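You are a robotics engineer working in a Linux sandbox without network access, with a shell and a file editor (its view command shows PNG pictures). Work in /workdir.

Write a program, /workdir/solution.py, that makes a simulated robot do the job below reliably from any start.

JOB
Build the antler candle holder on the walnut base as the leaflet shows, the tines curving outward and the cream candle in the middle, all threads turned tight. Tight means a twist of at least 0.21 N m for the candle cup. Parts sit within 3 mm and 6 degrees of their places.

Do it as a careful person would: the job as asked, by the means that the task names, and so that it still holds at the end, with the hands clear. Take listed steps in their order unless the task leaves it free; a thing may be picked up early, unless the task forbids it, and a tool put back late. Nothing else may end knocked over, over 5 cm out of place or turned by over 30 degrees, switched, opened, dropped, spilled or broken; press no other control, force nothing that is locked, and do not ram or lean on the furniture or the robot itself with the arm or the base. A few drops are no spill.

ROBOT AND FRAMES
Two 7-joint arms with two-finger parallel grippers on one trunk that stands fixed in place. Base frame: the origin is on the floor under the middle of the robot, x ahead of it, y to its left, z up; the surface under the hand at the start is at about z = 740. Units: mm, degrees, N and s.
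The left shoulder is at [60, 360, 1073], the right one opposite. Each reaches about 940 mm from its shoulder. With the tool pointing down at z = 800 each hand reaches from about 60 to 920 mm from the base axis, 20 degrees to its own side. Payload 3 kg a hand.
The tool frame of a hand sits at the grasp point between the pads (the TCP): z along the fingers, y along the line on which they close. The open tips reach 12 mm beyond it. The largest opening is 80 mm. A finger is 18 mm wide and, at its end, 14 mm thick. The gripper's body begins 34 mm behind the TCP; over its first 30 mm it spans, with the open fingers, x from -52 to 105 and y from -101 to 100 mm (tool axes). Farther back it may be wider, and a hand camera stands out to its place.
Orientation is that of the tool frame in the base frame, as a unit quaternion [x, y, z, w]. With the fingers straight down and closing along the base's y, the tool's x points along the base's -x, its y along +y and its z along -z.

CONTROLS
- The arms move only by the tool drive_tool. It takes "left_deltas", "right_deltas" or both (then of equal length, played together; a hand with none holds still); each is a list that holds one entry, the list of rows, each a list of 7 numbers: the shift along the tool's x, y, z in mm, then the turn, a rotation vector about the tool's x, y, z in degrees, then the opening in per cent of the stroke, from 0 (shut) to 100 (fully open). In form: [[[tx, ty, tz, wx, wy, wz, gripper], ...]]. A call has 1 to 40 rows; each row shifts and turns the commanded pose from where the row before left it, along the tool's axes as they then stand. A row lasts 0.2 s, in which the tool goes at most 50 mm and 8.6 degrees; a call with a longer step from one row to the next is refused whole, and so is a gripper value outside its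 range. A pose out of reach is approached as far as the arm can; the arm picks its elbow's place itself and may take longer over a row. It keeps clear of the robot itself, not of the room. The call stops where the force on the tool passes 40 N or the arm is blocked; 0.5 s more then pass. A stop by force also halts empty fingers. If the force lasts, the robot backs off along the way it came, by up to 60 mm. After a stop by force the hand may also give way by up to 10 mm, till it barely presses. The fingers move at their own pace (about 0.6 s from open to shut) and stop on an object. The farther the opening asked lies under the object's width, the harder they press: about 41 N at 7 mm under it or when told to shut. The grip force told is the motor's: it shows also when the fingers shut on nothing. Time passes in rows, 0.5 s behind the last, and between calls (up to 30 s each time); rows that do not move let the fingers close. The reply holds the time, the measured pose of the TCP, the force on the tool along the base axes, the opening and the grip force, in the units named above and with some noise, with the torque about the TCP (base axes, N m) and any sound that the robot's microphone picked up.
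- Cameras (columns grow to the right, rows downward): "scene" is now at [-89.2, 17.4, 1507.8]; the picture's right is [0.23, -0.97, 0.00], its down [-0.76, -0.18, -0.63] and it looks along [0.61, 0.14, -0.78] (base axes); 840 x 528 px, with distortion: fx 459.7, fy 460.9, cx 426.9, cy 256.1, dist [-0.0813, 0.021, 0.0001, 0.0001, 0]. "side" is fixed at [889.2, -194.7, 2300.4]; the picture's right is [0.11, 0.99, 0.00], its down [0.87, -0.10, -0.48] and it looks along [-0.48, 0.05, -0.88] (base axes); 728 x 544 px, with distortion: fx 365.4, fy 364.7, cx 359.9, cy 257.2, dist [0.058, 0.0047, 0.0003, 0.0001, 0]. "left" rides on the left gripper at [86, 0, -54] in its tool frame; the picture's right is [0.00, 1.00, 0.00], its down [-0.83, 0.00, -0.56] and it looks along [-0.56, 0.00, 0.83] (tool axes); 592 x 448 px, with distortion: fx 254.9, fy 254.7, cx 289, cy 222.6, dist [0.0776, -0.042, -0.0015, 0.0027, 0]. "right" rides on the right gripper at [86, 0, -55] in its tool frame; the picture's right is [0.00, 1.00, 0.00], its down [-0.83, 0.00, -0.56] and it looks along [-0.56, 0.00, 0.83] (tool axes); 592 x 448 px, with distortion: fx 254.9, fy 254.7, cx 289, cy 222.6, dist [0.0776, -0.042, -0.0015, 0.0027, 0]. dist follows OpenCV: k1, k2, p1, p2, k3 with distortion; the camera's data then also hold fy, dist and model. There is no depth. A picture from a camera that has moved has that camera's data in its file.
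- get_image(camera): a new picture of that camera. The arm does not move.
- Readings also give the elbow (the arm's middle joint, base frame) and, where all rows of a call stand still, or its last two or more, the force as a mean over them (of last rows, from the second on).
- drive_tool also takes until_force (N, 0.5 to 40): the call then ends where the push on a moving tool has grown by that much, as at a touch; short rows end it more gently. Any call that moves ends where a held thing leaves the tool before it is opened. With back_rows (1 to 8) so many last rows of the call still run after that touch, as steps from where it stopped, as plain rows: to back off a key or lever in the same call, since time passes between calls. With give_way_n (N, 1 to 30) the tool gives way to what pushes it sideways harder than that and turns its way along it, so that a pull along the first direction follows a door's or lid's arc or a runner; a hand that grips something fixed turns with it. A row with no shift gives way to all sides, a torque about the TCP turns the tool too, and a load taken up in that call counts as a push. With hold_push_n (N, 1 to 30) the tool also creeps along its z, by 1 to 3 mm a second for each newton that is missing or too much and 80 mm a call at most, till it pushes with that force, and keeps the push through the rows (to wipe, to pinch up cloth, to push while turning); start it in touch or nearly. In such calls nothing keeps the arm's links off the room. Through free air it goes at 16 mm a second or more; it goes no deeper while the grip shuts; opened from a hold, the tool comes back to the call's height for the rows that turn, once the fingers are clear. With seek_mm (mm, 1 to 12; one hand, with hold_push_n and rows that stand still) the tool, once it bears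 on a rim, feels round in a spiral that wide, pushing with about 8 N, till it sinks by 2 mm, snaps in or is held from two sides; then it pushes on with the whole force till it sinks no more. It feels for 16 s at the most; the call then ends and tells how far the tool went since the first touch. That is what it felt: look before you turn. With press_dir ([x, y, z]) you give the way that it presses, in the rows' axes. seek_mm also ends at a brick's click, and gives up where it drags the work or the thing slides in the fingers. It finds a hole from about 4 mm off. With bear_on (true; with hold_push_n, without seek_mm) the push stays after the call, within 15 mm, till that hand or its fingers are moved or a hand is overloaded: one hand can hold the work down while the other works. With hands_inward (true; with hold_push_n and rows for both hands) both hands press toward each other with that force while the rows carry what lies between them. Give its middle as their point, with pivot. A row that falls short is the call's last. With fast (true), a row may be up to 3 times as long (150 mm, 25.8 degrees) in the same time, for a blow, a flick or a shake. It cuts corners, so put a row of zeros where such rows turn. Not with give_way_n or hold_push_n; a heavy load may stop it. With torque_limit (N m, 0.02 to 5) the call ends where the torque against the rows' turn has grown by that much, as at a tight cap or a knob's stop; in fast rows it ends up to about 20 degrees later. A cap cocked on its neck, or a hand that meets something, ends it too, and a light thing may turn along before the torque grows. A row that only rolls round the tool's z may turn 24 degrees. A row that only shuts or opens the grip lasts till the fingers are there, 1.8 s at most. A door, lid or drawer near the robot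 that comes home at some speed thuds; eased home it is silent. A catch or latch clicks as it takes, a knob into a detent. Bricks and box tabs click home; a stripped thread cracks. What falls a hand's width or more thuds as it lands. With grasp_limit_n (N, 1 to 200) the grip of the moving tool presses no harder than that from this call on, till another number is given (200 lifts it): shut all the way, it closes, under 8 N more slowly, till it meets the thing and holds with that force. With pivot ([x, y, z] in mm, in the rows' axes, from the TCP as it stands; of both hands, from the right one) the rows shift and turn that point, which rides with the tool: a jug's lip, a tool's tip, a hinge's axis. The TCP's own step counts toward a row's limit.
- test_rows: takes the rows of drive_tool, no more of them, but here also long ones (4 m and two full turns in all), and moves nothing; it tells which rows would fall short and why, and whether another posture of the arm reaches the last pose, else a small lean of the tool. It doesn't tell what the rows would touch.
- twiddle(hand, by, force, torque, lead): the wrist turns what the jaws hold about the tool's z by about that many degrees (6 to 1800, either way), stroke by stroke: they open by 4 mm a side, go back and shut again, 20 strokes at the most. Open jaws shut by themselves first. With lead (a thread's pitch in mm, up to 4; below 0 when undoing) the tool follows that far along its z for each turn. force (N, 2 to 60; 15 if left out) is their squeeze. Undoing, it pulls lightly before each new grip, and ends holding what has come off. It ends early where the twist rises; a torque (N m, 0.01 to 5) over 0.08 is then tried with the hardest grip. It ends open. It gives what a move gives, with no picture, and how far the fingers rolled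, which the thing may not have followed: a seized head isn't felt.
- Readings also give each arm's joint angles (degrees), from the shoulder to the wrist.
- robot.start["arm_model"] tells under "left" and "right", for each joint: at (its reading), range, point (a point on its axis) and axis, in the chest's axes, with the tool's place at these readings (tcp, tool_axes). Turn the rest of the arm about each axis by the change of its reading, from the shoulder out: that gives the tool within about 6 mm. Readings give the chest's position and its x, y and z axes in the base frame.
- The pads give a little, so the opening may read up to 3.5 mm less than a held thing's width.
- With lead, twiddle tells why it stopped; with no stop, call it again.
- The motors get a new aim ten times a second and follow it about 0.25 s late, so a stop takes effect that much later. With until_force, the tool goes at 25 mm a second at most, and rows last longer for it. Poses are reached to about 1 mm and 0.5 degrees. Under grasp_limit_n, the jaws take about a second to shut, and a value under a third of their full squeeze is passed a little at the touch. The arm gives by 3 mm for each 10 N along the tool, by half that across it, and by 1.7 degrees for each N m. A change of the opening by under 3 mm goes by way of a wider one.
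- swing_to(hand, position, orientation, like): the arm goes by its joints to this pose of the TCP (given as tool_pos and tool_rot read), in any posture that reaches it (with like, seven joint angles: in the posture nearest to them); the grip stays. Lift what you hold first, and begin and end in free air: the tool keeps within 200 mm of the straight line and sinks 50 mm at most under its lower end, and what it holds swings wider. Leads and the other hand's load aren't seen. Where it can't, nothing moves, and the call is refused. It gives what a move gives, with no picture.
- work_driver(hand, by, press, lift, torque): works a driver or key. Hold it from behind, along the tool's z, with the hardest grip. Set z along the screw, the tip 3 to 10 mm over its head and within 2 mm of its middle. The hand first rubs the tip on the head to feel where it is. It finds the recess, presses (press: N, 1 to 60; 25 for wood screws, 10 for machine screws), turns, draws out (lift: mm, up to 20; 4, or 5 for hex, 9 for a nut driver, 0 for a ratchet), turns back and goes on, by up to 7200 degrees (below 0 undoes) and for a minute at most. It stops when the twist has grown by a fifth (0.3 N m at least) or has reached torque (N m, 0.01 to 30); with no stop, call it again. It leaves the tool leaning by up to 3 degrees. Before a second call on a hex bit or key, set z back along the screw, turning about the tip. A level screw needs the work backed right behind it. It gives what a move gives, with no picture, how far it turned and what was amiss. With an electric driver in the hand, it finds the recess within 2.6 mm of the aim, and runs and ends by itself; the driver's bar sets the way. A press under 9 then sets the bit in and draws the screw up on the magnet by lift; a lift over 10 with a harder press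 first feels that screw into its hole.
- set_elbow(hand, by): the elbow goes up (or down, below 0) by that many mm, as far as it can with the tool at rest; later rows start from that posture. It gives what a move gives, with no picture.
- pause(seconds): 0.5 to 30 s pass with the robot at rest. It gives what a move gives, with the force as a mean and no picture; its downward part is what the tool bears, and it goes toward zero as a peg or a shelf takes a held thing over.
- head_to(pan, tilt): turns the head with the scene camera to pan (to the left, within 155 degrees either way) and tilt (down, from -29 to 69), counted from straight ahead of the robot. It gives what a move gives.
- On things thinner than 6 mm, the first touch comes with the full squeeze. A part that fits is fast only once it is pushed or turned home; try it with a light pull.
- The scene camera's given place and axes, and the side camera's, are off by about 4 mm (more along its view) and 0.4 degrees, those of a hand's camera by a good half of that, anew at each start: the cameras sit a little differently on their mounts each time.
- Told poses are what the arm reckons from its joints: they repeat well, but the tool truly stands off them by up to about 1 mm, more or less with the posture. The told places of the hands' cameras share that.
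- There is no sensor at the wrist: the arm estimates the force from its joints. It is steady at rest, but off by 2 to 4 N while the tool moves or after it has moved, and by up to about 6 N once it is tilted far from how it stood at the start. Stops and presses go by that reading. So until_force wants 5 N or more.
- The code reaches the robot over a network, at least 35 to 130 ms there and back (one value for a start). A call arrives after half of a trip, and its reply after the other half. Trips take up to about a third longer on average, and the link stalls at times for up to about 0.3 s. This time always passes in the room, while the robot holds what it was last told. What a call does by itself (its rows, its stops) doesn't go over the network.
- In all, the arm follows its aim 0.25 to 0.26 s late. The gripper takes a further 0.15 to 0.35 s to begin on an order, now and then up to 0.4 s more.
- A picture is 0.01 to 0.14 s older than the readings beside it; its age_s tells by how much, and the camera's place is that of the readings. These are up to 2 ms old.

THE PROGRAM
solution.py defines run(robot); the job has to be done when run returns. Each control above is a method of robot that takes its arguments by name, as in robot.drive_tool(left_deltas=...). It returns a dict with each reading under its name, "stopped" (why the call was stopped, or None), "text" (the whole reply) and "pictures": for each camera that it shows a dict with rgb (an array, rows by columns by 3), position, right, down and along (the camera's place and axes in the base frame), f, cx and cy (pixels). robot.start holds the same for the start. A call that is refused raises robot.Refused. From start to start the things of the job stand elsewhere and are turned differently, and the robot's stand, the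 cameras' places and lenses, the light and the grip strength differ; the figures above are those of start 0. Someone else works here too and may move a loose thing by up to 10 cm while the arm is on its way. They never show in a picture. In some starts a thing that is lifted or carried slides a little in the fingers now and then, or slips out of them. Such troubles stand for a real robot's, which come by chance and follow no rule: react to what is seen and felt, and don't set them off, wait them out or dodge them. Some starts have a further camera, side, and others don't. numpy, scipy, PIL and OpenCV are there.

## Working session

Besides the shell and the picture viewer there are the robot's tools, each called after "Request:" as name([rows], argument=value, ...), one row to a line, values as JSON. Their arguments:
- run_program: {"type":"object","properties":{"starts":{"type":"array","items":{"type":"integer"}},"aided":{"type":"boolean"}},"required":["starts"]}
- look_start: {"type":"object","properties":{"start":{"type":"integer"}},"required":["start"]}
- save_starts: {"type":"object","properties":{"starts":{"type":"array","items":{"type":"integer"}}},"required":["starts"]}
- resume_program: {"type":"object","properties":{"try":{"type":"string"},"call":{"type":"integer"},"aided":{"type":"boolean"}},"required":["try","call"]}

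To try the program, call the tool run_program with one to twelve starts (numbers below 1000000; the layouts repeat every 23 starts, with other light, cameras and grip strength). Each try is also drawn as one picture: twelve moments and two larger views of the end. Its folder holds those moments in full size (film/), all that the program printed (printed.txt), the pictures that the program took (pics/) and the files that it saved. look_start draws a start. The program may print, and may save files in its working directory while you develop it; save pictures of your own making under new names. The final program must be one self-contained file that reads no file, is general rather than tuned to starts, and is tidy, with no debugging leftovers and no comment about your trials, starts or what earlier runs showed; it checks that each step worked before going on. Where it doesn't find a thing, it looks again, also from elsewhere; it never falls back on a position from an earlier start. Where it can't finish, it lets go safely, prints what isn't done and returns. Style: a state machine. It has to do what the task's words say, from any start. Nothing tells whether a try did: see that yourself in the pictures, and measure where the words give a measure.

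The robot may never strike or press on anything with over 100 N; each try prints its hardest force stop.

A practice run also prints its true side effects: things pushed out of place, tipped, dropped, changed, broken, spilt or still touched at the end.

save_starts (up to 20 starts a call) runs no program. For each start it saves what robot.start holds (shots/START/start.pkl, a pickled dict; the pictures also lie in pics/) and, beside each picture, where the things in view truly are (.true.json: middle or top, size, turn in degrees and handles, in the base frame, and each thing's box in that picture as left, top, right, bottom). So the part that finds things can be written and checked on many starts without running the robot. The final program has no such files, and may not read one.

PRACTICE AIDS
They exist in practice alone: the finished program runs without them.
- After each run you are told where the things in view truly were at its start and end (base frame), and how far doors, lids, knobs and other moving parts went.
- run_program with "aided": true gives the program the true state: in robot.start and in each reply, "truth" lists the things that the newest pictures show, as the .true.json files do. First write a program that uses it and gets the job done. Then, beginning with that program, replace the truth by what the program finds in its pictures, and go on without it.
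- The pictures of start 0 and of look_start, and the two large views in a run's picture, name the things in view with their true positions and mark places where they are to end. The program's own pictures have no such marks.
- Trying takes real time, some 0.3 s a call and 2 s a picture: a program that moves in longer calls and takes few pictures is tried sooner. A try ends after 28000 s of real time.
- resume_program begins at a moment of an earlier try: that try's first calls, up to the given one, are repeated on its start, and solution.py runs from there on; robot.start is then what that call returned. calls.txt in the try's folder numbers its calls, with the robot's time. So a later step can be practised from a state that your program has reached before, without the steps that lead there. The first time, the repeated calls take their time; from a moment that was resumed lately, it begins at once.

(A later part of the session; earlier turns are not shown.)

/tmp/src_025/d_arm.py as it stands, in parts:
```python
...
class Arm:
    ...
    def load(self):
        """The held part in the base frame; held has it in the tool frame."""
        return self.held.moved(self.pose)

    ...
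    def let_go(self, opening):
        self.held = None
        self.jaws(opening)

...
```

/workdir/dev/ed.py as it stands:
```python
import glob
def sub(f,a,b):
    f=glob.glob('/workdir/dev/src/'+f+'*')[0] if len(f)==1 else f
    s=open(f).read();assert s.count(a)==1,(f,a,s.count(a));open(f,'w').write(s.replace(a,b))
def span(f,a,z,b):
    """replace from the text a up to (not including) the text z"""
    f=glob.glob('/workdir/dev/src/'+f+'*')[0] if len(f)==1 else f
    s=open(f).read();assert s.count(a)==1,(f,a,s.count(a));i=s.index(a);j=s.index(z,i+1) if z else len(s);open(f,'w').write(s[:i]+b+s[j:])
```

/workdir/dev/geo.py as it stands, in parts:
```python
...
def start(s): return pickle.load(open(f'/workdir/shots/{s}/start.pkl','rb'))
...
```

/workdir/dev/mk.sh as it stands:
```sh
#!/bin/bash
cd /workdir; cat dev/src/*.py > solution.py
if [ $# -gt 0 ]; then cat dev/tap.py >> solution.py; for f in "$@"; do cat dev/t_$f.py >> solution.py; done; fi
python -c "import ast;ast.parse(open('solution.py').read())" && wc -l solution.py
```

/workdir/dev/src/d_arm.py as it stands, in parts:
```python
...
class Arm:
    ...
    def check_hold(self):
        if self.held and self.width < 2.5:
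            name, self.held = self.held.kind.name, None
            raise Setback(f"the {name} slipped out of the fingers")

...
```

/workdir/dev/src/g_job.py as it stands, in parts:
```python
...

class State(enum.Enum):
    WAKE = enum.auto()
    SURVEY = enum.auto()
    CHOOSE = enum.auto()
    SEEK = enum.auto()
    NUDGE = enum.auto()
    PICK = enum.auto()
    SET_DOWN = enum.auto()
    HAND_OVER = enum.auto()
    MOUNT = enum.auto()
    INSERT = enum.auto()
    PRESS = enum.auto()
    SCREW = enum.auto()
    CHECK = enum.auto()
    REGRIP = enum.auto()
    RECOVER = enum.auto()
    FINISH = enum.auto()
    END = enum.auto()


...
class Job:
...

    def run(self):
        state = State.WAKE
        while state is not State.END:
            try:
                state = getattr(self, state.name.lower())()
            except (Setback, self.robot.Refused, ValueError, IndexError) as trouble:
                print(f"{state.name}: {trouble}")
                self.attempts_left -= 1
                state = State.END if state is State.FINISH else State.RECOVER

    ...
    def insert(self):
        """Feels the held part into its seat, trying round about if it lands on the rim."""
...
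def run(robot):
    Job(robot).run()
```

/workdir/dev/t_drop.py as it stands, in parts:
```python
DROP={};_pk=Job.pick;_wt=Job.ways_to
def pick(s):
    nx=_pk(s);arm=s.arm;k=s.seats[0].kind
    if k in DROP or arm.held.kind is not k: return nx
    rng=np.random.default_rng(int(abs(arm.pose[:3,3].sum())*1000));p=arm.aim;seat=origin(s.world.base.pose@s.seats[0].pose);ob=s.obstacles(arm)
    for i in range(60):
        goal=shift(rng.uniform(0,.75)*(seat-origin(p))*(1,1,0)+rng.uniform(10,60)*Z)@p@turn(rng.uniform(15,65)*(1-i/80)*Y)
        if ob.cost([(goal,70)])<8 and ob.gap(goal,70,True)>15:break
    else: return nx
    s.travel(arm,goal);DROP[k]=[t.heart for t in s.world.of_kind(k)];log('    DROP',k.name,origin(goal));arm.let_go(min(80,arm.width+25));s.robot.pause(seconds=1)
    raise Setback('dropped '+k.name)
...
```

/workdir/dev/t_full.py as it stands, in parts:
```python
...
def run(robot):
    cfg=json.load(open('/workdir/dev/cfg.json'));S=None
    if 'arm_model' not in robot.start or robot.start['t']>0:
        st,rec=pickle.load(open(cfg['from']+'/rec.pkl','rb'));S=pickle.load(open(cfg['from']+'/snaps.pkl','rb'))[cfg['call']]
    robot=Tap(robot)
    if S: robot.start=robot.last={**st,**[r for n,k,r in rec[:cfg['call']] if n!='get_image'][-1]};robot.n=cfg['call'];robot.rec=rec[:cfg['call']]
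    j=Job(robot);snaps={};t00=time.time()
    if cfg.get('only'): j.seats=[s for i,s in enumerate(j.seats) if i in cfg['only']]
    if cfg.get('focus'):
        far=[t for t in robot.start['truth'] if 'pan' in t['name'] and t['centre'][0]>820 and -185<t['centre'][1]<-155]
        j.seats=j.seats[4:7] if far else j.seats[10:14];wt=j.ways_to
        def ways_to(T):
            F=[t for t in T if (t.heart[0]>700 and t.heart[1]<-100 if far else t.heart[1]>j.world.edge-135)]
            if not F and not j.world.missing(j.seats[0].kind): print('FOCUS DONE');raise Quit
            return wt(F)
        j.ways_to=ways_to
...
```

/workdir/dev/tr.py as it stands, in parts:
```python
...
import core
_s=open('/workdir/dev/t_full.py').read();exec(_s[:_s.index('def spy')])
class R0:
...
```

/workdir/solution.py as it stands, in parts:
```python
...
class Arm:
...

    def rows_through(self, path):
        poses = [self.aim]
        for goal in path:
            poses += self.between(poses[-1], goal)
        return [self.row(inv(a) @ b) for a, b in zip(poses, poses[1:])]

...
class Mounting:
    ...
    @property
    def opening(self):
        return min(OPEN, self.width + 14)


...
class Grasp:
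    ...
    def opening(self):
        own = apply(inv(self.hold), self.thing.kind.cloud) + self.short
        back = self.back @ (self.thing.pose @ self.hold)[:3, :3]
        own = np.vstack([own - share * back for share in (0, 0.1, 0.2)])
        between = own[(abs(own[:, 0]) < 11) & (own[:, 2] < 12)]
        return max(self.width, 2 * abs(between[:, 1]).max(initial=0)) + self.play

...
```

```bash
cd /workdir/dev; sed -i 's/\btrials\b/guesses/g; s/\btrial\b/guess/g' src/g_job.py; cat > /tmp/e.py <<'E'
import sys;sys.path.insert(0,'/workdir/dev')
from ed import *
sub('g','class State(enum.Enum):\n','''class State(enum.Enum):
    """A part goes CHOOSE, PICK, MOUNT, INSERT, PRESS or SCREW, and CHECK. The other states are detours."""

''')
sub('g','''    def run(self):
        state = State.WAKE''','''    def run(self):
        """Goes from state to state. Whatever goes wrong in one leads to RECOVER."""
        state = State.WAKE''')
sub('d','''    def rows_through(self, path):
''','''    def rows_through(self, path):
        """The rows that take the tool through a list of poses."""
''')
sub('f','''    def opening(self):
        own = apply''','''    def opening(self):
        """How wide the jaws are as they come down round the thing."""
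        own = apply''')
E
python /tmp/e.py; ./mk.sh; cp /workdir/solution.py /tmp/solution_026.py; cp -r src /tmp/src_026; ls STOP 2>/dev/null
```

```text
2270 solution.py
```

Request:
run_program(starts=[117,120,122,125,126,127,128,129,131,132,134,135], aided=false)

```text
start 117: the program ran to its end; ended at 1194 s after 669 calls; force stops 0; side effects: none; picture: runs/026_start117/film.png
truly, at the start (base frame, mm): walnut base middle [472.0, 85.0, 797.0], turned -75.0 degrees; knobbly antler crown middle [703.0, -63.0, 753.0], turned 75.0 degrees; antler sleeve middle [507.0, -140.0, 757.0], turned -100.0 degrees; drip pan middle [761.0, -182.0, 745.0], turned -132.0 degrees; candle middle [669.0, 370.0, 783.0], turned 90.0 degrees; antler sleeve middle [617.0, 134.0, 757.0], turned 98.0 degrees; drip pan middle [495.0, -221.0, 745.0], turned -22.0 degrees; candle middle [599.0, 370.0, 783.0], turned 90.0 degrees; antler sleeve middle [721.0, 73.0, 757.0], turned -72.0 degrees; drip pan middle [617.0, -35.0, 745.0], turned -75.0 degrees; candle middle [739.0, 370.0, 783.0], turned 90.0 degrees; antler tine middle [474.0, 284.0, 746.0], turned 85.0 degrees; antler tine middle [478.0, 485.0, 746.0], turned 98.0 degrees; antler tine middle [777.0, 245.0, 746.0], turned 52.0 degrees; antler tine middle [645.0, 273.0, 746.0], turned -151.0 degrees; candle cup middle [834.0, 375.0, 756.0], turned -137.0 degrees
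truly, at the end (base frame, mm): walnut base middle [471.0, 84.0, 797.0], turned -76.0 degrees; knobbly antler crown middle [471.0, 84.0, 793.0], turned 95.0 degrees; antler sleeve middle [471.0, 84.0, 823.0], turned 90.0 degrees; drip pan middle [471.0, 84.0, 845.0], turned -119.0 degrees; candle middle [447.0, 181.0, 870.0], turned -80.0 degrees; antler sleeve middle [495.0, -13.0, 797.0], turned -98.0 degrees; drip pan middle [495.0, -13.0, 819.0], turned -5.0 degrees; candle middle [471.0, 85.0, 896.0], turned 112.0 degrees; antler sleeve middle [446.0, 181.0, 797.0], turned -89.0 degrees; drip pan middle [447.0, 181.0, 819.0], turned -78.0 degrees; candle middle [495.0, -13.0, 870.0], turned -76.0 degrees; antler tine middle [496.0, 143.0, 809.0], turned -74.0 degrees; antler tine middle [421.0, 124.0, 809.0], turned 103.0 degrees; antler tine middle [520.0, 46.0, 809.0], turned -75.0 degrees; antler tine middle [445.0, 26.0, 809.0], turned 105.0 degrees; candle cup middle [447.0, 181.0, 833.0], turned -125.0 degrees
PICK: the cup is not where it was
All done.

start 120: the program ran to its end; ended at 1448 s after 776 calls; force stops 0; side effects: none; picture: runs/026_start120/film.png
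truly, at the start (base frame, mm): walnut base middle [649.0, 142.0, 797.0], turned -91.0 degrees; knobbly antler crown middle [568.0, -83.0, 753.0], turned -104.0 degrees; antler sleeve middle [518.0, -9.0, 757.0], turned 40.0 degrees; drip pan middle [440.0, 157.0, 745.0], turned -153.0 degrees; candle middle [603.0, 346.0, 783.0], turned 90.0 degrees; antler sleeve middle [789.0, 126.0, 757.0], turned 71.0 degrees; drip pan middle [452.0, -222.0, 745.0], turned 57.0 degrees; candle middle [533.0, 346.0, 783.0], turned 90.0 degrees; antler sleeve middle [754.0, -176.0, 757.0], turned -169.0 degrees; drip pan middle [656.0, -126.0, 745.0], turned 57.0 degrees; candle middle [791.0, 416.0, 778.0], turned -160.0 degrees; antler tine middle [547.0, 126.0, 746.0], turned -36.0 degrees; antler tine middle [470.0, 351.0, 746.0], turned -17.0 degrees; antler tine middle [877.0, 408.0, 746.0], turned 156.0 degrees; antler tine middle [796.0, 525.0, 746.0], turned 36.0 degrees; candle cup middle [748.0, 207.0, 756.0], turned 122.0 degrees
truly, at the end (base frame, mm): walnut base middle [648.0, 143.0, 797.0], turned -91.0 degrees; knobbly antler crown middle [648.0, 142.0, 793.0], turned 81.0 degrees; antler sleeve middle [646.0, 43.0, 797.0], turned 90.0 degrees; drip pan middle [650.0, 242.0, 819.0], turned -136.0 degrees; candle middle [645.0, 43.0, 870.0], turned -88.0 degrees; antler sleeve middle [650.0, 242.0, 797.0], turned 43.0 degrees; drip pan middle [648.0, 143.0, 845.0], turned 39.0 degrees; candle middle [648.0, 142.0, 896.0], turned 69.0 degrees; antler sleeve middle [648.0, 142.0, 823.0], turned -1.0 degrees; drip pan middle [646.0, 42.0, 819.0], turned 55.0 degrees; candle middle [649.0, 242.0, 870.0], turned -159.0 degrees; antler tine middle [686.0, 92.0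, 809.0], turned -91.0 degrees; antler tine middle [610.0, 193.0, 809.0], turned 89.0 degrees; antler tine middle [608.0, 93.0, 809.0], turned 89.0 degrees; antler tine middle [688.0, 192.0, 809.0], turned -90.0 degrees; candle cup middle [646.0, 43.0, 833.0], turned 105.0 degrees
PICK: the fingers met something on the way to the sleeve
MOUNT: the pan slipped out of the fingers
HAND_OVER: the tine has turned in the right hand
All done.

start 122: the program ran to its end; ended at 1232 s after 664 calls; force stops 0; side effects: none; picture: runs/026_start122/film.png
truly, at the start (base frame, mm): walnut base middle [624.0, 167.0, 797.0], turned -90.0 degrees; knobbly antler crown middle [647.0, -24.0, 753.0], turned 164.0 degrees; antler sleeve middle [745.0, -35.0, 757.0], turned 32.0 degrees; drip pan middle [412.0, 38.0, 745.0], turned -19.0 degrees; candle middle [669.0, 420.0, 783.0], turned 90.0 degrees; antler sleeve middle [609.0, -109.0, 757.0], turned 13.0 degrees; drip pan middle [508.0, 100.0, 745.0], turned 81.0 degrees; candle middle [599.0, 420.0, 783.0], turned 90.0 degrees; antler sleeve middle [377.0, -104.0, 757.0], turned -60.0 degrees; drip pan middle [457.0, -74.0, 745.0], turned 155.0 degrees; candle middle [739.0, 420.0, 783.0], turned 90.0 degrees; antler tine middle [501.0, 247.0, 746.0], turned 167.0 degrees; antler tine middle [560.0, 502.0, 747.0], turned 47.0 degrees; antler tine middle [759.0, 297.0, 746.0], turned 154.0 degrees; antler tine middle [877.0, 463.0, 746.0], turned 166.0 degrees; candle cup middle [558.0, 349.0, 756.0], turned -132.0 degrees
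truly, at the end (base frame, mm): walnut base middle [623.0, 167.0, 797.0], turned -91.0 degrees; knobbly antler crown middle [623.0, 167.0, 793.0], turned -76.0 degrees; antler sleeve middle [624.0, 267.0, 797.0], turned -164.0 degrees; drip pan middle [625.0, 267.0, 819.0], turned 148.0 degrees; candle middle [622.0, 67.0, 870.0], turned 93.0 degrees; antler sleeve middle [622.0, 67.0, 797.0], turned -38.0 degrees; drip pan middle [622.0, 67.0, 819.0], turned -113.0 degrees; candle middle [623.0, 167.0, 896.0], turned 92.0 degrees; antler sleeve middle [623.0, 167.0, 823.0], turned 179.0 degrees; drip pan middle [623.0, 167.0, 845.0], turned -44.0 degrees; candle middle [624.0, 267.0, 870.0], turned -96.0 degrees; antler tine middle [661.0, 117.0, 809.0], turned -89.0 degrees; antler tine middle [584.0, 217.0, 809.0], turned 90.0 degrees; antler tine middle [583.0, 118.0, 809.0], turned 90.0 degrees; antler tine middle [662.0, 217.0, 809.0], turned -89.0 degrees; candle cup middle [623.0, 167.0, 859.0], turned 110.0 degrees
All done.

start 125: the program ran to its end; ended at 1160 s after 647 calls; force stops 0; side effects: none; picture: runs/026_start125/film.png
truly, at the start (base frame, mm): walnut base middle [618.0, 165.0, 797.0], turned -91.0 degrees; knobbly antler crown middle [699.0, -100.0, 753.0], turned -26.0 degrees; antler sleeve middle [567.0, -48.0, 757.0], turned -110.0 degrees; drip pan middle [614.0, -160.0, 745.0], turned -18.0 degrees; candle middle [669.0, 420.0, 783.0], turned 90.0 degrees; antler sleeve middle [715.0, -22.0, 757.0], turned 32.0 degrees; drip pan middle [475.0, -47.0, 745.0], turned 30.0 degrees; candle middle [599.0, 420.0, 783.0], turned 90.0 degrees; antler sleeve middle [718.0, 49.0, 757.0], turned 4.0 degrees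; drip pan middle [499.0, 168.0, 745.0], turned 161.0 degrees; candle middle [739.0, 420.0, 783.0], turned 90.0 degrees; antler tine middle [494.0, 338.0, 746.0], turned 91.0 degrees; antler tine middle [696.0, 545.0, 746.0], turned 88.0 degrees; antler tine middle [733.0, 318.0, 746.0], turned 12.0 degrees; antler tine middle [798.0, 351.0, 746.0], turned -47.0 degrees; candle cup middle [729.0, 184.0, 756.0], turned -169.0 degrees
truly, at the end (base frame, mm): walnut base middle [617.0, 166.0, 797.0], turned -91.0 degrees; knobbly antler crown middle [617.0, 166.0, 793.0], turned 111.0 degrees; antler sleeve middle [614.0, 66.0, 797.0], turned 99.0 degrees; drip pan middle [619.0, 266.0, 819.0], turned 44.0 degrees; candle middle [618.0, 266.0, 870.0], turned 86.0 degrees; antler sleeve middle [617.0, 166.0, 823.0], turned -146.0 degrees; drip pan middle [615.0, 66.0, 819.0], turned -162.0 degrees; candle middle [617.0, 166.0, 896.0], turned -96.0 degrees; antler sleeve middle [619.0, 266.0, 797.0], turned 11.0 degrees; drip pan middle [617.0, 166.0, 845.0], turned -49.0 degrees; candle middle [614.0, 66.0, 870.0], turned 88.0 degrees; antler tine middle [655.0, 115.0, 809.0], turned -90.0 degrees; antler tine middle [657.0, 215.0, 809.0], turned -91.0 degrees; antler tine middle [577.0, 116.0, 809.0], turned 89.0 degrees; antler tine middle [579.0, 217.0, 809.0], turned 90.0 degrees; candle cup middle [615.0, 66.0, 833.0], turned 149.0 degrees
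PICK: the jaws did not shut on the cup
All done.

start 126: the program ran to its end; ended at 1683 s after 936 calls; force stops 0; side effects: none; picture: runs/026_start126/film.png
truly, at the start (base frame, mm): walnut base middle [624.0, 217.0, 797.0], turned -90.0 degrees; knobbly antler crown middle [382.0, 50.0, 753.0], turned -160.0 degrees; antler sleeve middle [547.0, -106.0, 757.0], turned 18.0 degrees; drip pan middle [472.0, -15.0, 745.0], turned -15.0 degrees; candle middle [775.0, 376.0, 778.0], turned 19.0 degrees; antler sleeve middle [757.0, 63.0, 757.0], turned 73.0 degrees; drip pan middle [497.0, 223.0, 745.0], turned 141.0 degrees; candle middle [421.0, 431.0, 778.0], turned 9.0 degrees; antler sleeve middle [735.0, 9.0, 757.0], turned -80.0 degrees; drip pan middle [669.0, -40.0, 745.0], turned -8.0 degrees; candle middle [904.0, 528.0, 778.0], turned -152.0 degrees; antler tine middle [458.0, 544.0, 746.0], turned 86.0 degrees; antler tine middle [427.0, 337.0, 746.0], turned -9.0 degrees; antler tine middle [677.0, 619.0, 746.0], turned 73.0 degrees; antler tine middle [814.0, 602.0, 746.0], turned 32.0 degrees; candle cup middle [788.0, 320.0, 756.0], turned -32.0 degrees
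truly, at the end (base frame, mm): walnut base middle [624.0, 217.0, 797.0], turned -91.0 degrees; knobbly antler crown middle [624.0, 217.0, 793.0], turned 36.0 degrees; antler sleeve middle [623.0, 117.0, 797.0], turned -129.0 degrees; drip pan middle [626.0, 317.0, 819.0], turned 145.0 degrees; candle middle [623.0, 117.0, 870.0], turned 13.0 degrees; antler sleeve middle [626.0, 317.0, 797.0], turned 88.0 degrees; drip pan middle [625.0, 217.0, 845.0], turned -45.0 degrees; candle middle [625.0, 217.0, 896.0], turned -122.0 degrees; antler sleeve middle [625.0, 217.0, 823.0], turned -86.0 degrees; drip pan middle [623.0, 117.0, 819.0], turned 167.0 degrees; candle middle [626.0, 317.0, 870.0], turned -96.0 degrees; antler tine middle [585.0, 167.0, 809.0], turned 91.0 degrees; antler tine middle [662.0, 167.0, 809.0], turned -91.0 degrees; antler tine middle [586.0, 268.0, 809.0], turned 90.0 degrees; antler tine middle [664.0, 267.0, 809.0], turned -88.0 degrees; candle cup middle [624.0, 217.0, 859.0], turned -24.0 degrees
PICK: the cup slipped out of the fingers
RECOVER: stopped in row 1 (left hand): the held thing left the tool; the commanded pose is now the measured one
PICK: the tine slipped out of the fingers
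SET_DOWN: the tine slipped out of the fingers
HAND_OVER: the tine has shifted in the right hand
PICK: the red candle slipped out of the fingers
RECOVER: stopped in row 1 (left hand): the held thing left the tool; the commanded pose is now the measured one
PICK: the red candle slipped out of the fingers
All done.

start 127: the program ran to its end; ended at 1671 s after 908 calls; force stops 0; side effects: none; picture: runs/026_start127/film.png
truly, at the start (base frame, mm): walnut base middle [596.0, 84.0, 797.0], turned -85.0 degrees; knobbly antler crown middle [748.0, -157.0, 753.0], turned -143.0 degrees; antler sleeve middle [401.0, 29.0, 757.0], turned 37.0 degrees; drip pan middle [456.0, 132.0, 745.0], turned 179.0 degrees; candle middle [669.0, 370.0, 783.0], turned 90.0 degrees; antler sleeve middle [692.0, 79.0, 757.0], turned 94.0 degrees; drip pan middle [752.0, -44.0, 745.0], turned -84.0 degrees; candle middle [599.0, 370.0, 783.0], turned 90.0 degrees; antler sleeve middle [494.0, 17.0, 757.0], turned 64.0 degrees; drip pan middle [615.0, -183.0, 745.0], turned -111.0 degrees; candle middle [739.0, 370.0, 783.0], turned 90.0 degrees; antler tine middle [616.0, 282.0, 746.0], turned -85.0 degrees; antler tine middle [520.0, 406.0, 746.0], turned -74.0 degrees; antler tine middle [726.0, 526.0, 746.0], turned 59.0 degrees; antler tine middle [755.0, 319.0, 746.0], turned -107.0 degrees; candle cup middle [913.0, 365.0, 756.0], turned -95.0 degrees
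truly, at the end (base frame, mm): walnut base middle [593.0, 84.0, 797.0], turned -85.0 degrees; knobbly antler crown middle [593.0, 84.0, 793.0], turned 62.0 degrees; antler sleeve middle [592.0, 84.0, 823.0], turned 66.0 degrees; drip pan middle [584.0, 183.0, 819.0], turned -8.0 degrees; candle middle [584.0, 184.0, 870.0], turned -84.0 degrees; antler sleeve middle [602.0, -15.0, 797.0], turned 34.0 degrees; drip pan middle [592.0, 84.0, 845.0], turned 9.0 degrees; candle middle [593.0, 84.0, 896.0], turned 102.0 degrees; antler sleeve middle [584.0, 183.0, 797.0], turned 82.0 degrees; drip pan middle [601.0, -16.0, 819.0], turned -149.0 degrees; candle middle [602.0, -16.0, 870.0], turned -82.0 degrees; antler tine middle [559.0, 31.0, 809.0], turned 96.0 degrees; antler tine middle [635.0, 38.0, 809.0], turned -82.0 degrees; antler tine middle [549.0, 130.0, 809.0], turned 95.0 degrees; antler tine middle [627.0, 138.0, 809.0], turned -84.0 degrees; candle cup middle [593.0, 84.0, 859.0], turned 24.0 degrees
SET_DOWN: stopped in row 5 (left hand): the arm was blocked; the commanded pose is now the measured one
SET_DOWN: stopped in row 3 (left hand): the arm was blocked (forearm on something outside); the commanded pose is now the measured one
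PICK: the cup slipped out of the fingers
SURVEY: stopped (left hand): the held thing left the tool; the commanded pose is now the measured one
PICK: the tine slipped out of the fingers
SURVEY: stopped (right hand): the held thing left the tool; the commanded pose is now the measured one
PICK: the tine slipped out of the fingers
PICK: the tine slipped out of the fingers
All done.

start 128: the program ran to its end; ended at 1191 s after 671 calls; force stops 0; side effects: none; picture: runs/026_start128/film.png
truly, at the start (base frame, mm): walnut base middle [624.0, 117.0, 797.0], turned -90.0 degrees; knobbly antler crown middle [514.0, -294.0, 753.0], turned -176.0 degrees; antler sleeve middle [667.0, -193.0, 757.0], turned 51.0 degrees; drip pan middle [576.0, -96.0, 745.0], turned 114.0 degrees; candle middle [669.0, 370.0, 783.0], turned 90.0 degrees; antler sleeve middle [515.0, 61.0, 757.0], turned 179.0 degrees; drip pan middle [491.0, 133.0, 745.0], turned 44.0 degrees; candle middle [599.0, 370.0, 783.0], turned 90.0 degrees; antler sleeve middle [426.0, 22.0, 757.0], turned -73.0 degrees; drip pan middle [858.0, -168.0, 745.0], turned -131.0 degrees; candle middle [853.0, 370.0, 778.0], turned -42.0 degrees; antler tine middle [482.0, 253.0, 746.0], turned 72.0 degrees; antler tine middle [432.0, 402.0, 746.0], turned 159.0 degrees; antler tine middle [744.0, 310.0, 746.0], turned 49.0 degrees; antler tine middle [774.0, 495.0, 746.0], turned 42.0 degrees; candle cup middle [620.0, 502.0, 756.0], turned 46.0 degrees
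truly, at the end (base frame, mm): walnut base middle [623.0, 119.0, 797.0], turned -90.0 degrees; knobbly antler crown middle [623.0, 119.0, 793.0], turned 0.0 degrees; antler sleeve middle [623.0, 119.0, 823.0], turned 93.0 degrees; drip pan middle [623.0, 19.0, 819.0], turned 99.0 degrees; candle middle [623.0, 20.0, 870.0], turned -95.0 degrees; antler sleeve middle [623.0, 20.0, 797.0], turned -167.0 degrees; drip pan middle [623.0, 219.0, 819.0], turned 26.0 degrees; candle middle [623.0, 119.0, 896.0], turned 95.0 degrees; antler sleeve middle [623.0, 219.0, 797.0], turned 64.0 degrees; drip pan middle [623.0, 119.0, 845.0], turned 43.0 degrees; candle middle [623.0, 219.0, 870.0], turned 48.0 degrees; antler tine middle [661.0, 70.0, 809.0], turned -89.0 degrees; antler tine middle [584.0, 69.0, 809.0], turned 90.0 degrees; antler tine middle [662.0, 170.0, 809.0], turned -89.0 degrees; antler tine middle [585.0, 169.0, 809.0], turned 90.0 degrees; candle cup middle [623.0, 119.0, 859.0], turned 117.0 degrees
All done.

start 129: the program ran to its end; ended at 1669 s after 933 calls; force stops 0; side effects: none; picture: runs/026_start129/film.png
truly, at the start (base frame, mm): walnut base middle [648.0, 106.0, 797.0], turned -89.0 degrees; knobbly antler crown middle [803.0, -203.0, 753.0], turned -106.0 degrees; antler sleeve middle [520.0, -212.0, 757.0], turned 114.0 degrees; drip pan middle [695.0, -94.0, 745.0], turned -35.0 degrees; candle middle [669.0, 370.0, 783.0], turned 90.0 degrees; antler sleeve middle [468.0, 49.0, 757.0], turned 123.0 degrees; drip pan middle [597.0, -139.0, 745.0], turned 21.0 degrees; candle middle [541.0, 247.0, 778.0], turned 125.0 degrees; antler sleeve middle [546.0, 39.0, 757.0], turned -30.0 degrees;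 drip pan middle [505.0, -146.0, 745.0], turned -88.0 degrees; candle middle [788.0, 506.0, 778.0], turned -84.0 degrees; antler tine middle [479.0, 454.0, 746.0], turned 74.0 degrees; antler tine middle [474.0, 118.0, 746.0], turned -102.0 degrees; antler tine middle [703.0, 529.0, 746.0], turned -90.0 degrees; antler tine middle [815.0, 422.0, 746.0], turned 174.0 degrees; candle cup middle [740.0, 294.0, 756.0], turned -160.0 degrees
truly, at the end (base frame, mm): walnut base middle [648.0, 106.0, 797.0], turned -90.0 degrees; knobbly antler crown middle [648.0, 106.0, 793.0], turned 143.0 degrees; antler sleeve middle [648.0, 106.0, 823.0], turned 176.0 degrees; drip pan middle [648.0, 106.0, 845.0], turned 71.0 degrees; candle middle [648.0, 6.0, 870.0], turned -93.0 degrees; antler sleeve middle [649.0, 205.0, 797.0], turned -29.0 degrees; drip pan middle [648.0, 206.0, 819.0], turned 16.0 degrees; candle middle [647.0, 106.0, 896.0], turned 129.0 degrees; antler sleeve middle [648.0, 6.0, 797.0], turned -9.0 degrees; drip pan middle [648.0, 6.0, 819.0], turned 136.0 degrees; candle middle [648.0, 206.0, 870.0], turned -176.0 degrees; antler tine middle [687.0, 155.0, 809.0], turned -90.0 degrees; antler tine middle [686.0, 56.0, 809.0], turned -89.0 degrees; antler tine middle [609.0, 155.0, 809.0], turned 92.0 degrees; antler tine middle [609.0, 55.0, 809.0], turned 91.0 degrees; candle cup middle [648.0, 206.0, 833.0], turned -1.0 degrees
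PICK: the crown slipped out of the fingers
PICK: the crown slipped out of the fingers
PICK: the sleeve slipped out of the fingers
PICK: the cup slipped out of the fingers
INSERT: the tine does not find its seat
All done.

start 131: the program ran to its end; ended at 1381 s after 759 calls; force stops 0; side effects: none; picture: runs/026_start131/film.png
truly, at the start (base frame, mm): walnut base middle [609.0, 105.0, 797.0], turned -91.0 degrees; knobbly antler crown middle [806.0, -191.0, 753.0], turned -48.0 degrees; antler sleeve middle [442.0, -33.0, 757.0], turned -101.0 degrees; drip pan middle [446.0, 52.0, 745.0], turned 132.0 degrees; candle middle [589.0, 419.0, 783.0], turned 86.0 degrees; antler sleeve middle [752.0, -62.0, 757.0], turned 68.0 degrees; drip pan middle [494.0, -213.0, 745.0], turned -173.0 degrees; candle middle [519.0, 424.0, 783.0], turned 86.0 degrees; antler sleeve middle [652.0, -88.0, 757.0], turned -144.0 degrees; drip pan middle [669.0, -197.0, 745.0], turned 35.0 degrees; candle middle [659.0, 415.0, 783.0], turned 86.0 degrees; antler tine middle [445.0, 198.0, 746.0], turned 76.0 degrees; antler tine middle [567.0, 297.0, 746.0], turned -98.0 degrees; antler tine middle [720.0, 406.0, 746.0], turned 147.0 degrees; antler tine middle [755.0, 195.0, 746.0], turned 141.0 degrees; candle cup middle [701.0, 176.0, 756.0], turned -4.0 degrees
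truly, at the end (base frame, mm): walnut base middle [608.0, 104.0, 797.0], turned -92.0 degrees; knobbly antler crown middle [608.0, 104.0, 793.0], turned 107.0 degrees; antler sleeve middle [611.0, 204.0, 797.0], turned -87.0 degrees; drip pan middle [612.0, 203.0, 819.0], turned 115.0 degrees; candle middle [611.0, 203.0, 870.0], turned 75.0 degrees; antler sleeve middle [609.0, 104.0, 823.0], turned -76.0 degrees; drip pan middle [606.0, 4.0, 819.0], turned -170.0 degrees; candle middle [608.0, 103.0, 896.0], turned -107.0 degrees; antler sleeve middle [606.0, 3.0, 797.0], turned 36.0 degrees; drip pan middle [609.0, 104.0, 845.0], turned -115.0 degrees; candle middle [606.0, 4.0, 870.0], turned -101.0 degrees; antler tine middle [645.0, 53.0, 809.0], turned -91.0 degrees; antler tine middle [568.0, 55.0, 809.0], turned 88.0 degrees; antler tine middle [571.0, 154.0, 809.0], turned 89.0 degrees; antler tine middle [648.0, 153.0, 809.0], turned -91.0 degrees; candle cup middle [605.0, 4.0, 833.0], turned 154.0 degrees
MOUNT: the sleeve slipped out of the fingers
MOUNT: the sleeve slipped out of the fingers
All done.

start 132: the program ran to its end; ended at 1261 s after 706 calls; force stops 0; side effects: none; picture: runs/026_start132/film.png
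truly, at the start (base frame, mm): walnut base middle [597.0, 196.0, 797.0], turned -174.0 degrees; knobbly antler crown middle [782.0, -61.0, 753.0], turned 106.0 degrees; antler sleeve middle [822.0, -153.0, 757.0], turned 13.0 degrees; drip pan middle [647.0, -14.0, 745.0], turned -6.0 degrees; candle middle [719.0, 420.0, 783.0], turned 90.0 degrees; antler sleeve middle [900.0, -115.0, 757.0], turned -62.0 degrees; drip pan middle [630.0, 78.0, 745.0], turned 49.0 degrees; candle middle [649.0, 420.0, 783.0], turned 90.0 degrees; antler sleeve middle [678.0, -127.0, 757.0], turned -128.0 degrees; drip pan middle [778.0, 76.0, 745.0], turned -54.0 degrees; candle middle [789.0, 420.0, 783.0], turned 90.0 degrees; antler tine middle [408.0, 397.0, 746.0], turned 52.0 degrees; antler tine middle [525.0, 515.0, 746.0], turned -119.0 degrees; antler tine middle [793.0, 560.0, 746.0], turned 138.0 degrees; antler tine middle [906.0, 455.0, 746.0], turned 122.0 degrees; candle cup middle [605.0, 339.0, 756.0], turned 31.0 degrees
truly, at the end (base frame, mm): walnut base middle [595.0, 197.0, 797.0], turned -174.0 degrees; knobbly antler crown middle [596.0, 197.0, 793.0], turned -172.0 degrees; antler sleeve middle [695.0, 208.0, 797.0], turned 167.0 degrees; drip pan middle [497.0, 186.0, 819.0], turned -87.0 degrees; candle middle [695.0, 208.0, 870.0], turned 7.0 degrees; antler sleeve middle [596.0, 197.0, 823.0], turned -167.0 degrees; drip pan middle [695.0, 207.0, 819.0], turned 87.0 degrees; candle middle [595.0, 197.0, 896.0], turned 12.0 degrees; antler sleeve middle [497.0, 186.0, 797.0], turned -131.0 degrees; drip pan middle [596.0, 197.0, 845.0], turned -135.0 degrees; candle middle [496.0, 187.0, 870.0], turned 12.0 degrees; antler tine middle [550.0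, 153.0, 809.0], turned -173.0 degrees; antler tine middle [650.0, 164.0, 809.0], turned -173.0 degrees; antler tine middle [541.0, 230.0, 809.0], turned 6.0 degrees; antler tine middle [641.0, 241.0, 809.0], turned 6.0 degrees; candle cup middle [595.0, 197.0, 859.0], turned -103.0 degrees
All done.

start 134: the program ran to its end; ended at 1335 s after 704 calls; force stops 1, the hardest at 40 N; side effects: none; picture: runs/026_start134/film.png
truly, at the start (base frame, mm): walnut base middle [592.0, 357.0, 797.0], turned -91.0 degrees; knobbly antler crown middle [761.0, 24.0, 753.0], turned -42.0 degrees; antler sleeve middle [379.0, 78.0, 757.0], turned -80.0 degrees; drip pan middle [559.0, 1.0, 745.0], turned 171.0 degrees; candle middle [681.0, 556.0, 783.0], turned 91.0 degrees; antler sleeve middle [511.0, 132.0, 757.0], turned 163.0 degrees; drip pan middle [618.0, 141.0, 745.0], turned 27.0 degrees; candle middle [611.0, 555.0, 783.0], turned 91.0 degrees; antler sleeve middle [844.0, 60.0, 757.0], turned -147.0 degrees; drip pan middle [756.0, 267.0, 745.0], turned -32.0 degrees; candle middle [750.0, 557.0, 783.0], turned 91.0 degrees; antler tine middle [467.0, 464.0, 746.0], turned 126.0 degrees; antler tine middle [371.0, 617.0, 746.0], turned 74.0 degrees; antler tine middle [803.0, 616.0, 746.0], turned -15.0 degrees; antler tine middle [774.0, 719.0, 746.0], turned -142.0 degrees; candle cup middle [767.0, 445.0, 756.0], turned -70.0 degrees
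truly, at the end (base frame, mm): walnut base middle [592.0, 357.0, 797.0], turned -91.0 degrees; knobbly antler crown middle [592.0, 357.0, 793.0], turned 110.0 degrees; antler sleeve middle [594.0, 457.0, 797.0], turned 136.0 degrees; drip pan middle [591.0, 257.0, 819.0], turned 22.0 degrees; candle middle [590.0, 257.0, 870.0], turned 87.0 degrees; antler sleeve middle [591.0, 257.0, 797.0], turned -65.0 degrees; drip pan middle [592.0, 357.0, 845.0], turned 143.0 degrees; candle middle [592.0, 357.0, 896.0], turned -124.0 degrees; antler sleeve middle [592.0, 357.0, 823.0], turned 33.0 degrees; drip pan middle [594.0, 457.0, 819.0], turned -33.0 degrees; candle middle [594.0, 458.0, 870.0], turned 93.0 degrees; antler tine middle [552.0, 308.0, 809.0], turned 88.0 degrees; antler tine middle [630.0, 307.0, 809.0], turned -91.0 degrees; antler tine middle [632.0, 407.0, 809.0], turned -91.0 degrees; antler tine middle [554.0, 408.0, 809.0], turned 89.0 degrees; candle cup middle [594.0, 457.0, 833.0], turned -120.0 degrees
All done.

start 135: the program ran to its end; ended at 1456 s after 771 calls; force stops 0; side effects: none; picture: runs/026_start135/film.png
truly, at the start (base frame, mm): walnut base middle [631.0, 164.0, 797.0], turned -4.0 degrees; knobbly antler crown middle [633.0, -141.0, 753.0], turned -164.0 degrees; antler sleeve middle [705.0, -93.0, 757.0], turned 48.0 degrees; drip pan middle [489.0, -11.0, 745.0], turned 22.0 degrees; candle middle [608.0, 401.0, 783.0], turned 106.0 degrees; antler sleeve middle [774.0, -73.0, 757.0], turned -170.0 degrees; drip pan middle [625.0, -28.0, 745.0], turned 152.0 degrees; candle middle [691.0, 267.0, 778.0], turned 124.0 degrees; antler sleeve middle [764.0, -146.0, 757.0], turned -26.0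 degrees; drip pan middle [421.0, -116.0, 745.0], turned -139.0 degrees; candle middle [675.0, 420.0, 783.0], turned 106.0 degrees; antler tine middle [467.0, 322.0, 750.0], turned -92.0 degrees; antler tine middle [512.0, 281.0, 746.0], turned 72.0 degrees; antler tine middle [712.0, 518.0, 754.0], turned -94.0 degrees; antler tine middle [828.0, 465.0, 746.0], turned 140.0 degrees; candle cup middle [704.0, -21.0, 756.0], turned 169.0 degrees
truly, at the end (base frame, mm): walnut base middle [631.0, 165.0, 797.0], turned -5.0 degrees; knobbly antler crown middle [631.0, 165.0, 793.0], turned 96.0 degrees; antler sleeve middle [731.0, 155.0, 797.0], turned -103.0 degrees; drip pan middle [531.0, 173.0, 819.0], turned 138.0 degrees; candle middle [731.0, 156.0, 870.0], turned 10.0 degrees; antler sleeve middle [631.0, 165.0, 823.0], turned -48.0 degrees; drip pan middle [731.0, 155.0, 819.0], turned 56.0 degrees; candle middle [630.0, 165.0, 896.0], turned 170.0 degrees; antler sleeve middle [532.0, 173.0, 797.0], turned -150.0 degrees; drip pan middle [631.0, 164.0, 845.0], turned 126.0 degrees; candle middle [531.0, 173.0, 870.0], turned 124.0 degrees; antler tine middle [677.0, 121.0, 809.0], turned 175.0 degrees; antler tine middle [584.0, 208.0, 809.0], turned -1.0 degrees; antler tine middle [578.0, 131.0, 809.0], turned 176.0 degrees; antler tine middle [684.0, 199.0, 809.0], turned -5.0 degrees; candle cup middle [730.0, 156.0, 833.0], turned 60.0 degrees
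All done.
```

```bash
cd /workdir; ls runs/026_start127 runs/026_start127/film | head -30; grep -n -i 'blocked' runs/026_start127/calls.txt | cut -c1-300; head -c 600 runs/026_start127/calls.txt; echo; grep -n -i -E '40 N|passed' runs/026_start134/calls.txt | cut -c1-300
```

```text
runs/026_start127:
calls.txt
film
film.png
pics
printed.txt
solution.py

runs/026_start127/film:
00_0s.png
01_68s.png
02_110s.png
03_177s.png
04_276s.png
05_384s.png
06_587s.png
07_776s.png
08_956s.png
09_1191s.png
10_1392s.png
11_1671s.png
1 0.1 s get_image
2 3.2 s drive_tool
3 3.5 s get_image
4 3.6 s get_image
5 6.1 s drive_tool
6 6.2 s get_image
7 6.3 s get_image
8 8.8 s drive_tool
9 8.9 s get_image
10 8.9 s get_image
11 12.4 s drive_tool
12 12.4 s get_image
13 12.5 s get_image
14 14.9 s drive_tool
15 15.0 s get_image
16 38.5 s swing_to
17 39.6 s drive_tool
18 43.3 s swing_to
19 45.3 s drive_tool
20 45.3 s get_image
21 46.7 s drive_tool
22 49.1 s drive_tool
23 51.1 s drive_tool
24 52.7 s drive_tool
25 54.9 s drive_tool
26 57.1 s swing_to
27 58.7 s drive_tool
28 62.9 s drive_tool
29 64.1 s drive_tool
30 65.6 s drive_tool
31 67.
```

View /workdir/runs/026_start127/film.png

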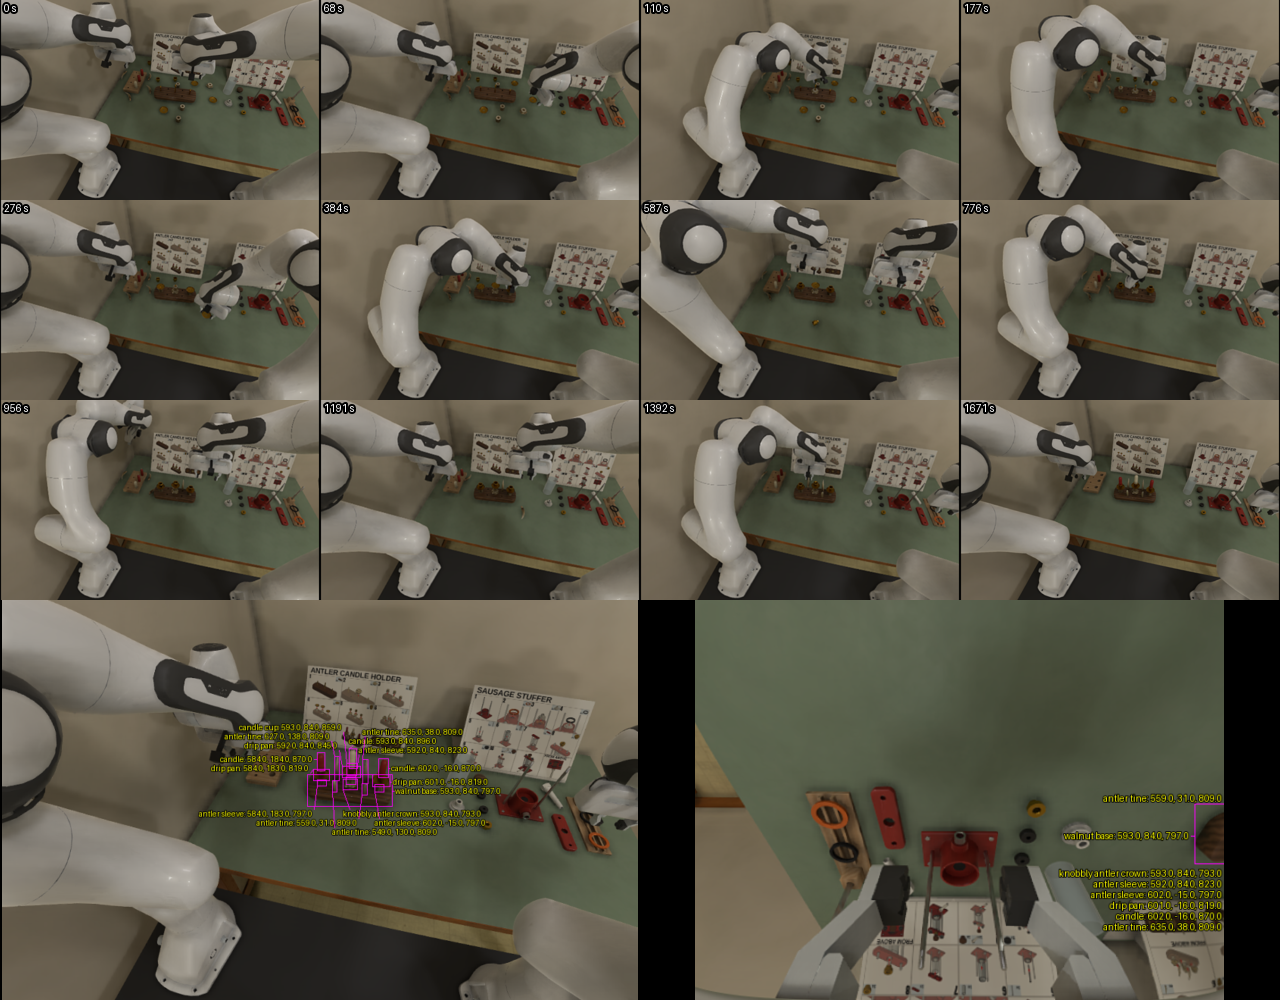

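```bash
cd /workdir; grep -l 'blocked' runs/0[12]*/log.txt | tr '\n' ' '; echo; grep -h -c 'passed\|over 40' runs/02[1-5]*/log.txt | tr '\n' ' '; echo; python - <<'E'
import glob,json,os,numpy as np
f='/workdir/runs/026_start127'
C=[l.split() for l in open(f+'/calls.txt')]
G=[c for c in C if c[3]=='get_image']
P=sorted([p for p in glob.glob(f+'/pics/*.json') if '/000_' not in p and 'true' not in p],key=lambda p:int(os.path.basename(p).split('_')[0]))
print(len(G),len(P))
for g,p in zip(G[::-1][:len(P)][::-1],P):
    if 440<float(g[1])<640:
        d=json.load(open(p));print(g[0],g[1],os.path.basename(p)[:-5],np.round(d['position']).astype(int),np.round(d['along'],2))
print(' '.join('%s:%s:%s'%(c[0],c[1],c[3][0]) for c in C if 490<float(c[1])<590))
E
```

```text
runs/014_start13/log.txt runs/014_start2/log.txt runs/014_start3/log.txt 
0 0 0 0 1 0 0 2 0 0 0 0 0 0 1 0 0 0 1 0 0 0 0 0 0 0 0 0 0 0 0 0 0 0 0 0 0 1 1 0 0 0 0 1 0 0 0 0 0 0 0 0 0 0 0 0 
165 165
294 499.0 334_left [602 270 942] [-0.08 -0.56 -0.83]
298 506.5 339_left [851 464 812] [ 0.51 -0.81 -0.28]
314 540.3 356_left [527  94 913] [-0.6  -0.35 -0.72]
318 548.6 360_left [ 431  132 1111] [ 0.33  0.   -0.94]
319 548.7 361_right [ 428 -289 1109] [ 0.33  0.   -0.94]
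321 551.2 363_left [ 660  132 1111] [ 0.33  0.   -0.94]
322 551.2 364_right [ 679 -288 1108] [ 0.33  0.   -0.94]
324 553.7 366_left [ 681  373 1111] [ 0.33 -0.   -0.94]
325 553.8 367_right [ 649  -78 1109] [ 0.33  0.   -0.94]
327 557.2 370_left [ 780  498 1111] [ 0.   -0.33 -0.94]
328 557.3 371_right [ 429  -79 1109] [ 0.33  0.   -0.94]
330 559.7 373_left [ 520  498 1110] [ 0.   -0.33 -0.94]
334 567.5 377_left [483  42 877] [-0.54 -0.15 -0.83]
344 586.8 388_left [ 430  132 1111] [ 0.33  0.   -0.94]
345 586.9 389_right [ 429 -289 1109] [ 0.33 -0.   -0.94]
347 590.1 391_left [ 660  132 1111] [ 0.33  0.   -0.94]
348 590.2 392_right [ 678 -288 1108] [ 0.33 -0.   -0.94]
350 592.8 394_left [ 680  372 1111] [ 0.33 -0.   -0.94]
351 592.8 395_right [ 648  -78 1109] [ 0.33 -0.   -0.94]
353 596.3 397_left [ 781  497 1112] [-0.   -0.33 -0.95]
354 596.4 398_right [ 429  -78 1108] [ 0.33 -0.   -0.94]
356 598.8 400_left [ 520  497 1112] [ 0.   -0.33 -0.94]
360 610.7 404_right [395  21 900] [-0.05  0.05 -1.  ]
372 635.8 417_right [379 -45 952] [ 0.28 -0.17 -0.94]
290:490.5:d 291:496.2:d 292:497.6:d 293:499.0:d 294:499.0:g 295:501.4:d 296:504.5:s 297:506.5:d 298:506.5:g 299:507.9:d 300:510.6:d 301:512.1:d 302:513.4:d 303:514.9:d 304:518.6:d 305:521.9:d 306:526.7:d 307:529.1:s 308:530.8:d 309:534.8:d 310:535.9:d 311:537.4:d 312:539.1:s 313:540.3:d 314:540.3:g 315:544.9:s 316:546.7:s 317:548.6:s 318:548.6:g 319:548.7:g 320:551.1:d 321:551.2:g 322:551.2:g 323:553.6:d 324:553.7:g 325:553.8:g 326:557.2:d 327:557.2:g 328:557.3:g 329:559.7:d 330:559.7:g 331:564.0:s 332:565.2:d 333:567.5:s 334:567.5:g 335:569.0:d 336:571.3:d 337:573.0:d 338:574.5:d 339:575.6:s 340:579.3:s 341:581.9:s 342:584.6:s 343:586.7:d 344:586.8:g 345:586.9:g
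```

```bash
cd /workdir; for f in $(grep -l 'passed\|over 40' runs/0{18,19,20,21,22,23,24,25}*/log.txt 2>/dev/null); do awk -v f=$(dirname $f | cut -d/ -f2) '/^==/{s=$2" "$5} /passed|over 40/{l=$0; sub(/ q .* ey/," ey",l); print f, s, substr(l,1,150)}' $f; done
```

```text
018_start25 pick tine 695 l dri 1 grasp_lim=200 t 1242.2 p [454.6 474.  755.2] F [2 2 0] Tz -0.18 w 16.2 4 ey 400 stopped in row 1 (left hand): the force on the tool passed
018_start45 pick tine 606 l swi 0 t 1185.6 p [612.7 213.7 891.3] F [-1  2  4] Tz 0.06 w 34.4 0 ey 318 stopped (left hand): the force on the tool passed its limit at 40 N (t
018_start45 pick tine !! Setback('stopped (left hand): the force on the tool passed its limit at 40 N (the readings are from after the stop); the commanded pose is now the 
018_start45 pick tine 632 l dri 9 until_for=9.0 t 1225.9 p [372.2 403.9 755.4] F [1 2 4] Tz -0.12 w 34.3 1 ey 400 stopped in row 9 (left hand): the force on the tool passed
020_start6 set_down pan 55 r dri 13 until_for=6.0 t 146.0 p [571.3 -89.7 754.6] F [-1  2 -1] Tz 0.06 w 54.3 22 ey -265 stopped in row 13 (right hand): the force on the tool p
021_start55 set_down tine 436 l dri 1 t 749.3 p [399.9 186.4 752.7] F [-1 -1  0] Tz -0.12 w 28.1 0 ey 162 stopped in row 1 (left hand): the force on the tool passed its limit a
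021_start60 pick pan 111 l dri 1 grasp_lim=200 t 206.3 p [ 505.  -146.   753.5] F [0 1 0] Tz 0.03 w 62.7 0 ey 152 stopped in row 1 (left hand): the force on the tool passe
021_start60 set_down red 717 l swi 0 t 1361.4 p [575.6 -69.2 924.3] F [-5  7 14] Tz 0.02 w 0.0 28 ey 225 stopped (left hand): the force on the tool passed its limit at 48 N (t
022_start72 screw cup 331 l dri 1 t 584.6 p [627.2 215.5 837.4] F [ 1  1 -1] Tz 0.02 w 21.4 0 ey 279 stopped in row 1 (left hand): the force on the tool passed its limit at
022_start81 screw cup 293 l dri 5 t 514.9 p [590.5 185.2 837.4] F [ 0 -2 -1] Tz -0.12 w 41.0 0 ey 284 stopped in row 4 (left hand): the force on the tool passed its limit a
024_start110 screw cup 163 l dri 1 t 252.7 p [409.5  97.7 837.4] F [-3  1  4] Tz -0.05 w 40.3 0 ey 286 stopped in row 1 (left hand): the force on the tool passed its limit a
024_start74 screw cup 150 l dri 2 t 233.4 p [646.9  44.6 842.5] F [1 0 1] Tz 0.32 w 29.2 22 ey 213 stopped in row 2 (left hand): the force on the tool passed its limit at 4
024_start96 screw cup 148 l dri 2 t 241.2 p [678.1  41.  843.7] F [-1  0  3] Tz 0.14 w 29.3 34 ey 275 stopped in row 2 (left hand): the force on the tool passed its limit a
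```

```bash
cd /workdir/dev; cat > /tmp/e.py <<'E'
import sys;sys.path.insert(0,'/workdir/dev')
from ed import *
sub('d','''            name, self.held = self.held.kind.name, None
''','''            name = self.held.kind.name
            self.let_go(self.held_width)
''')
sub('/workdir/dev/t_full.py',"    if cfg.get('only'): j.seats","    if cfg.get('only') and not WHOLE(robot): j.seats")
sub('/workdir/dev/t_full.py',"SB=[]\n","""SB=[]
def WHOLE(robot):
    return any(norm(np.subtract(t['centre'][:2],p))<4 for t in robot.start.get('truth',[]) if 'walnut' in t['name'] for p in json.load(open('/workdir/dev/cfg.json')).get('whole',[]))
""")
sub('/workdir/dev/t_drop.py',"    if k in DROP or arm.held.kind is not k: return nx","    if k in DROP or arm.held.kind is not k or WHOLE(s.robot): return nx")
sub('/workdir/dev/t_drop.py',"    k=s.seats[0].kind\n    if k in DROP:","    k=s.seats[0].kind\n    if WHOLE(s.robot): return _wt(s,things)\n    if k in DROP:")
E
python /tmp/e.py; echo '{"most":14,"real":3000,"only":[0,1,4,7,10,14],"whole":[[596,84],[592,357]]}' > cfg.json; ./mk.sh full drop
```

```text
2402 solution.py
```

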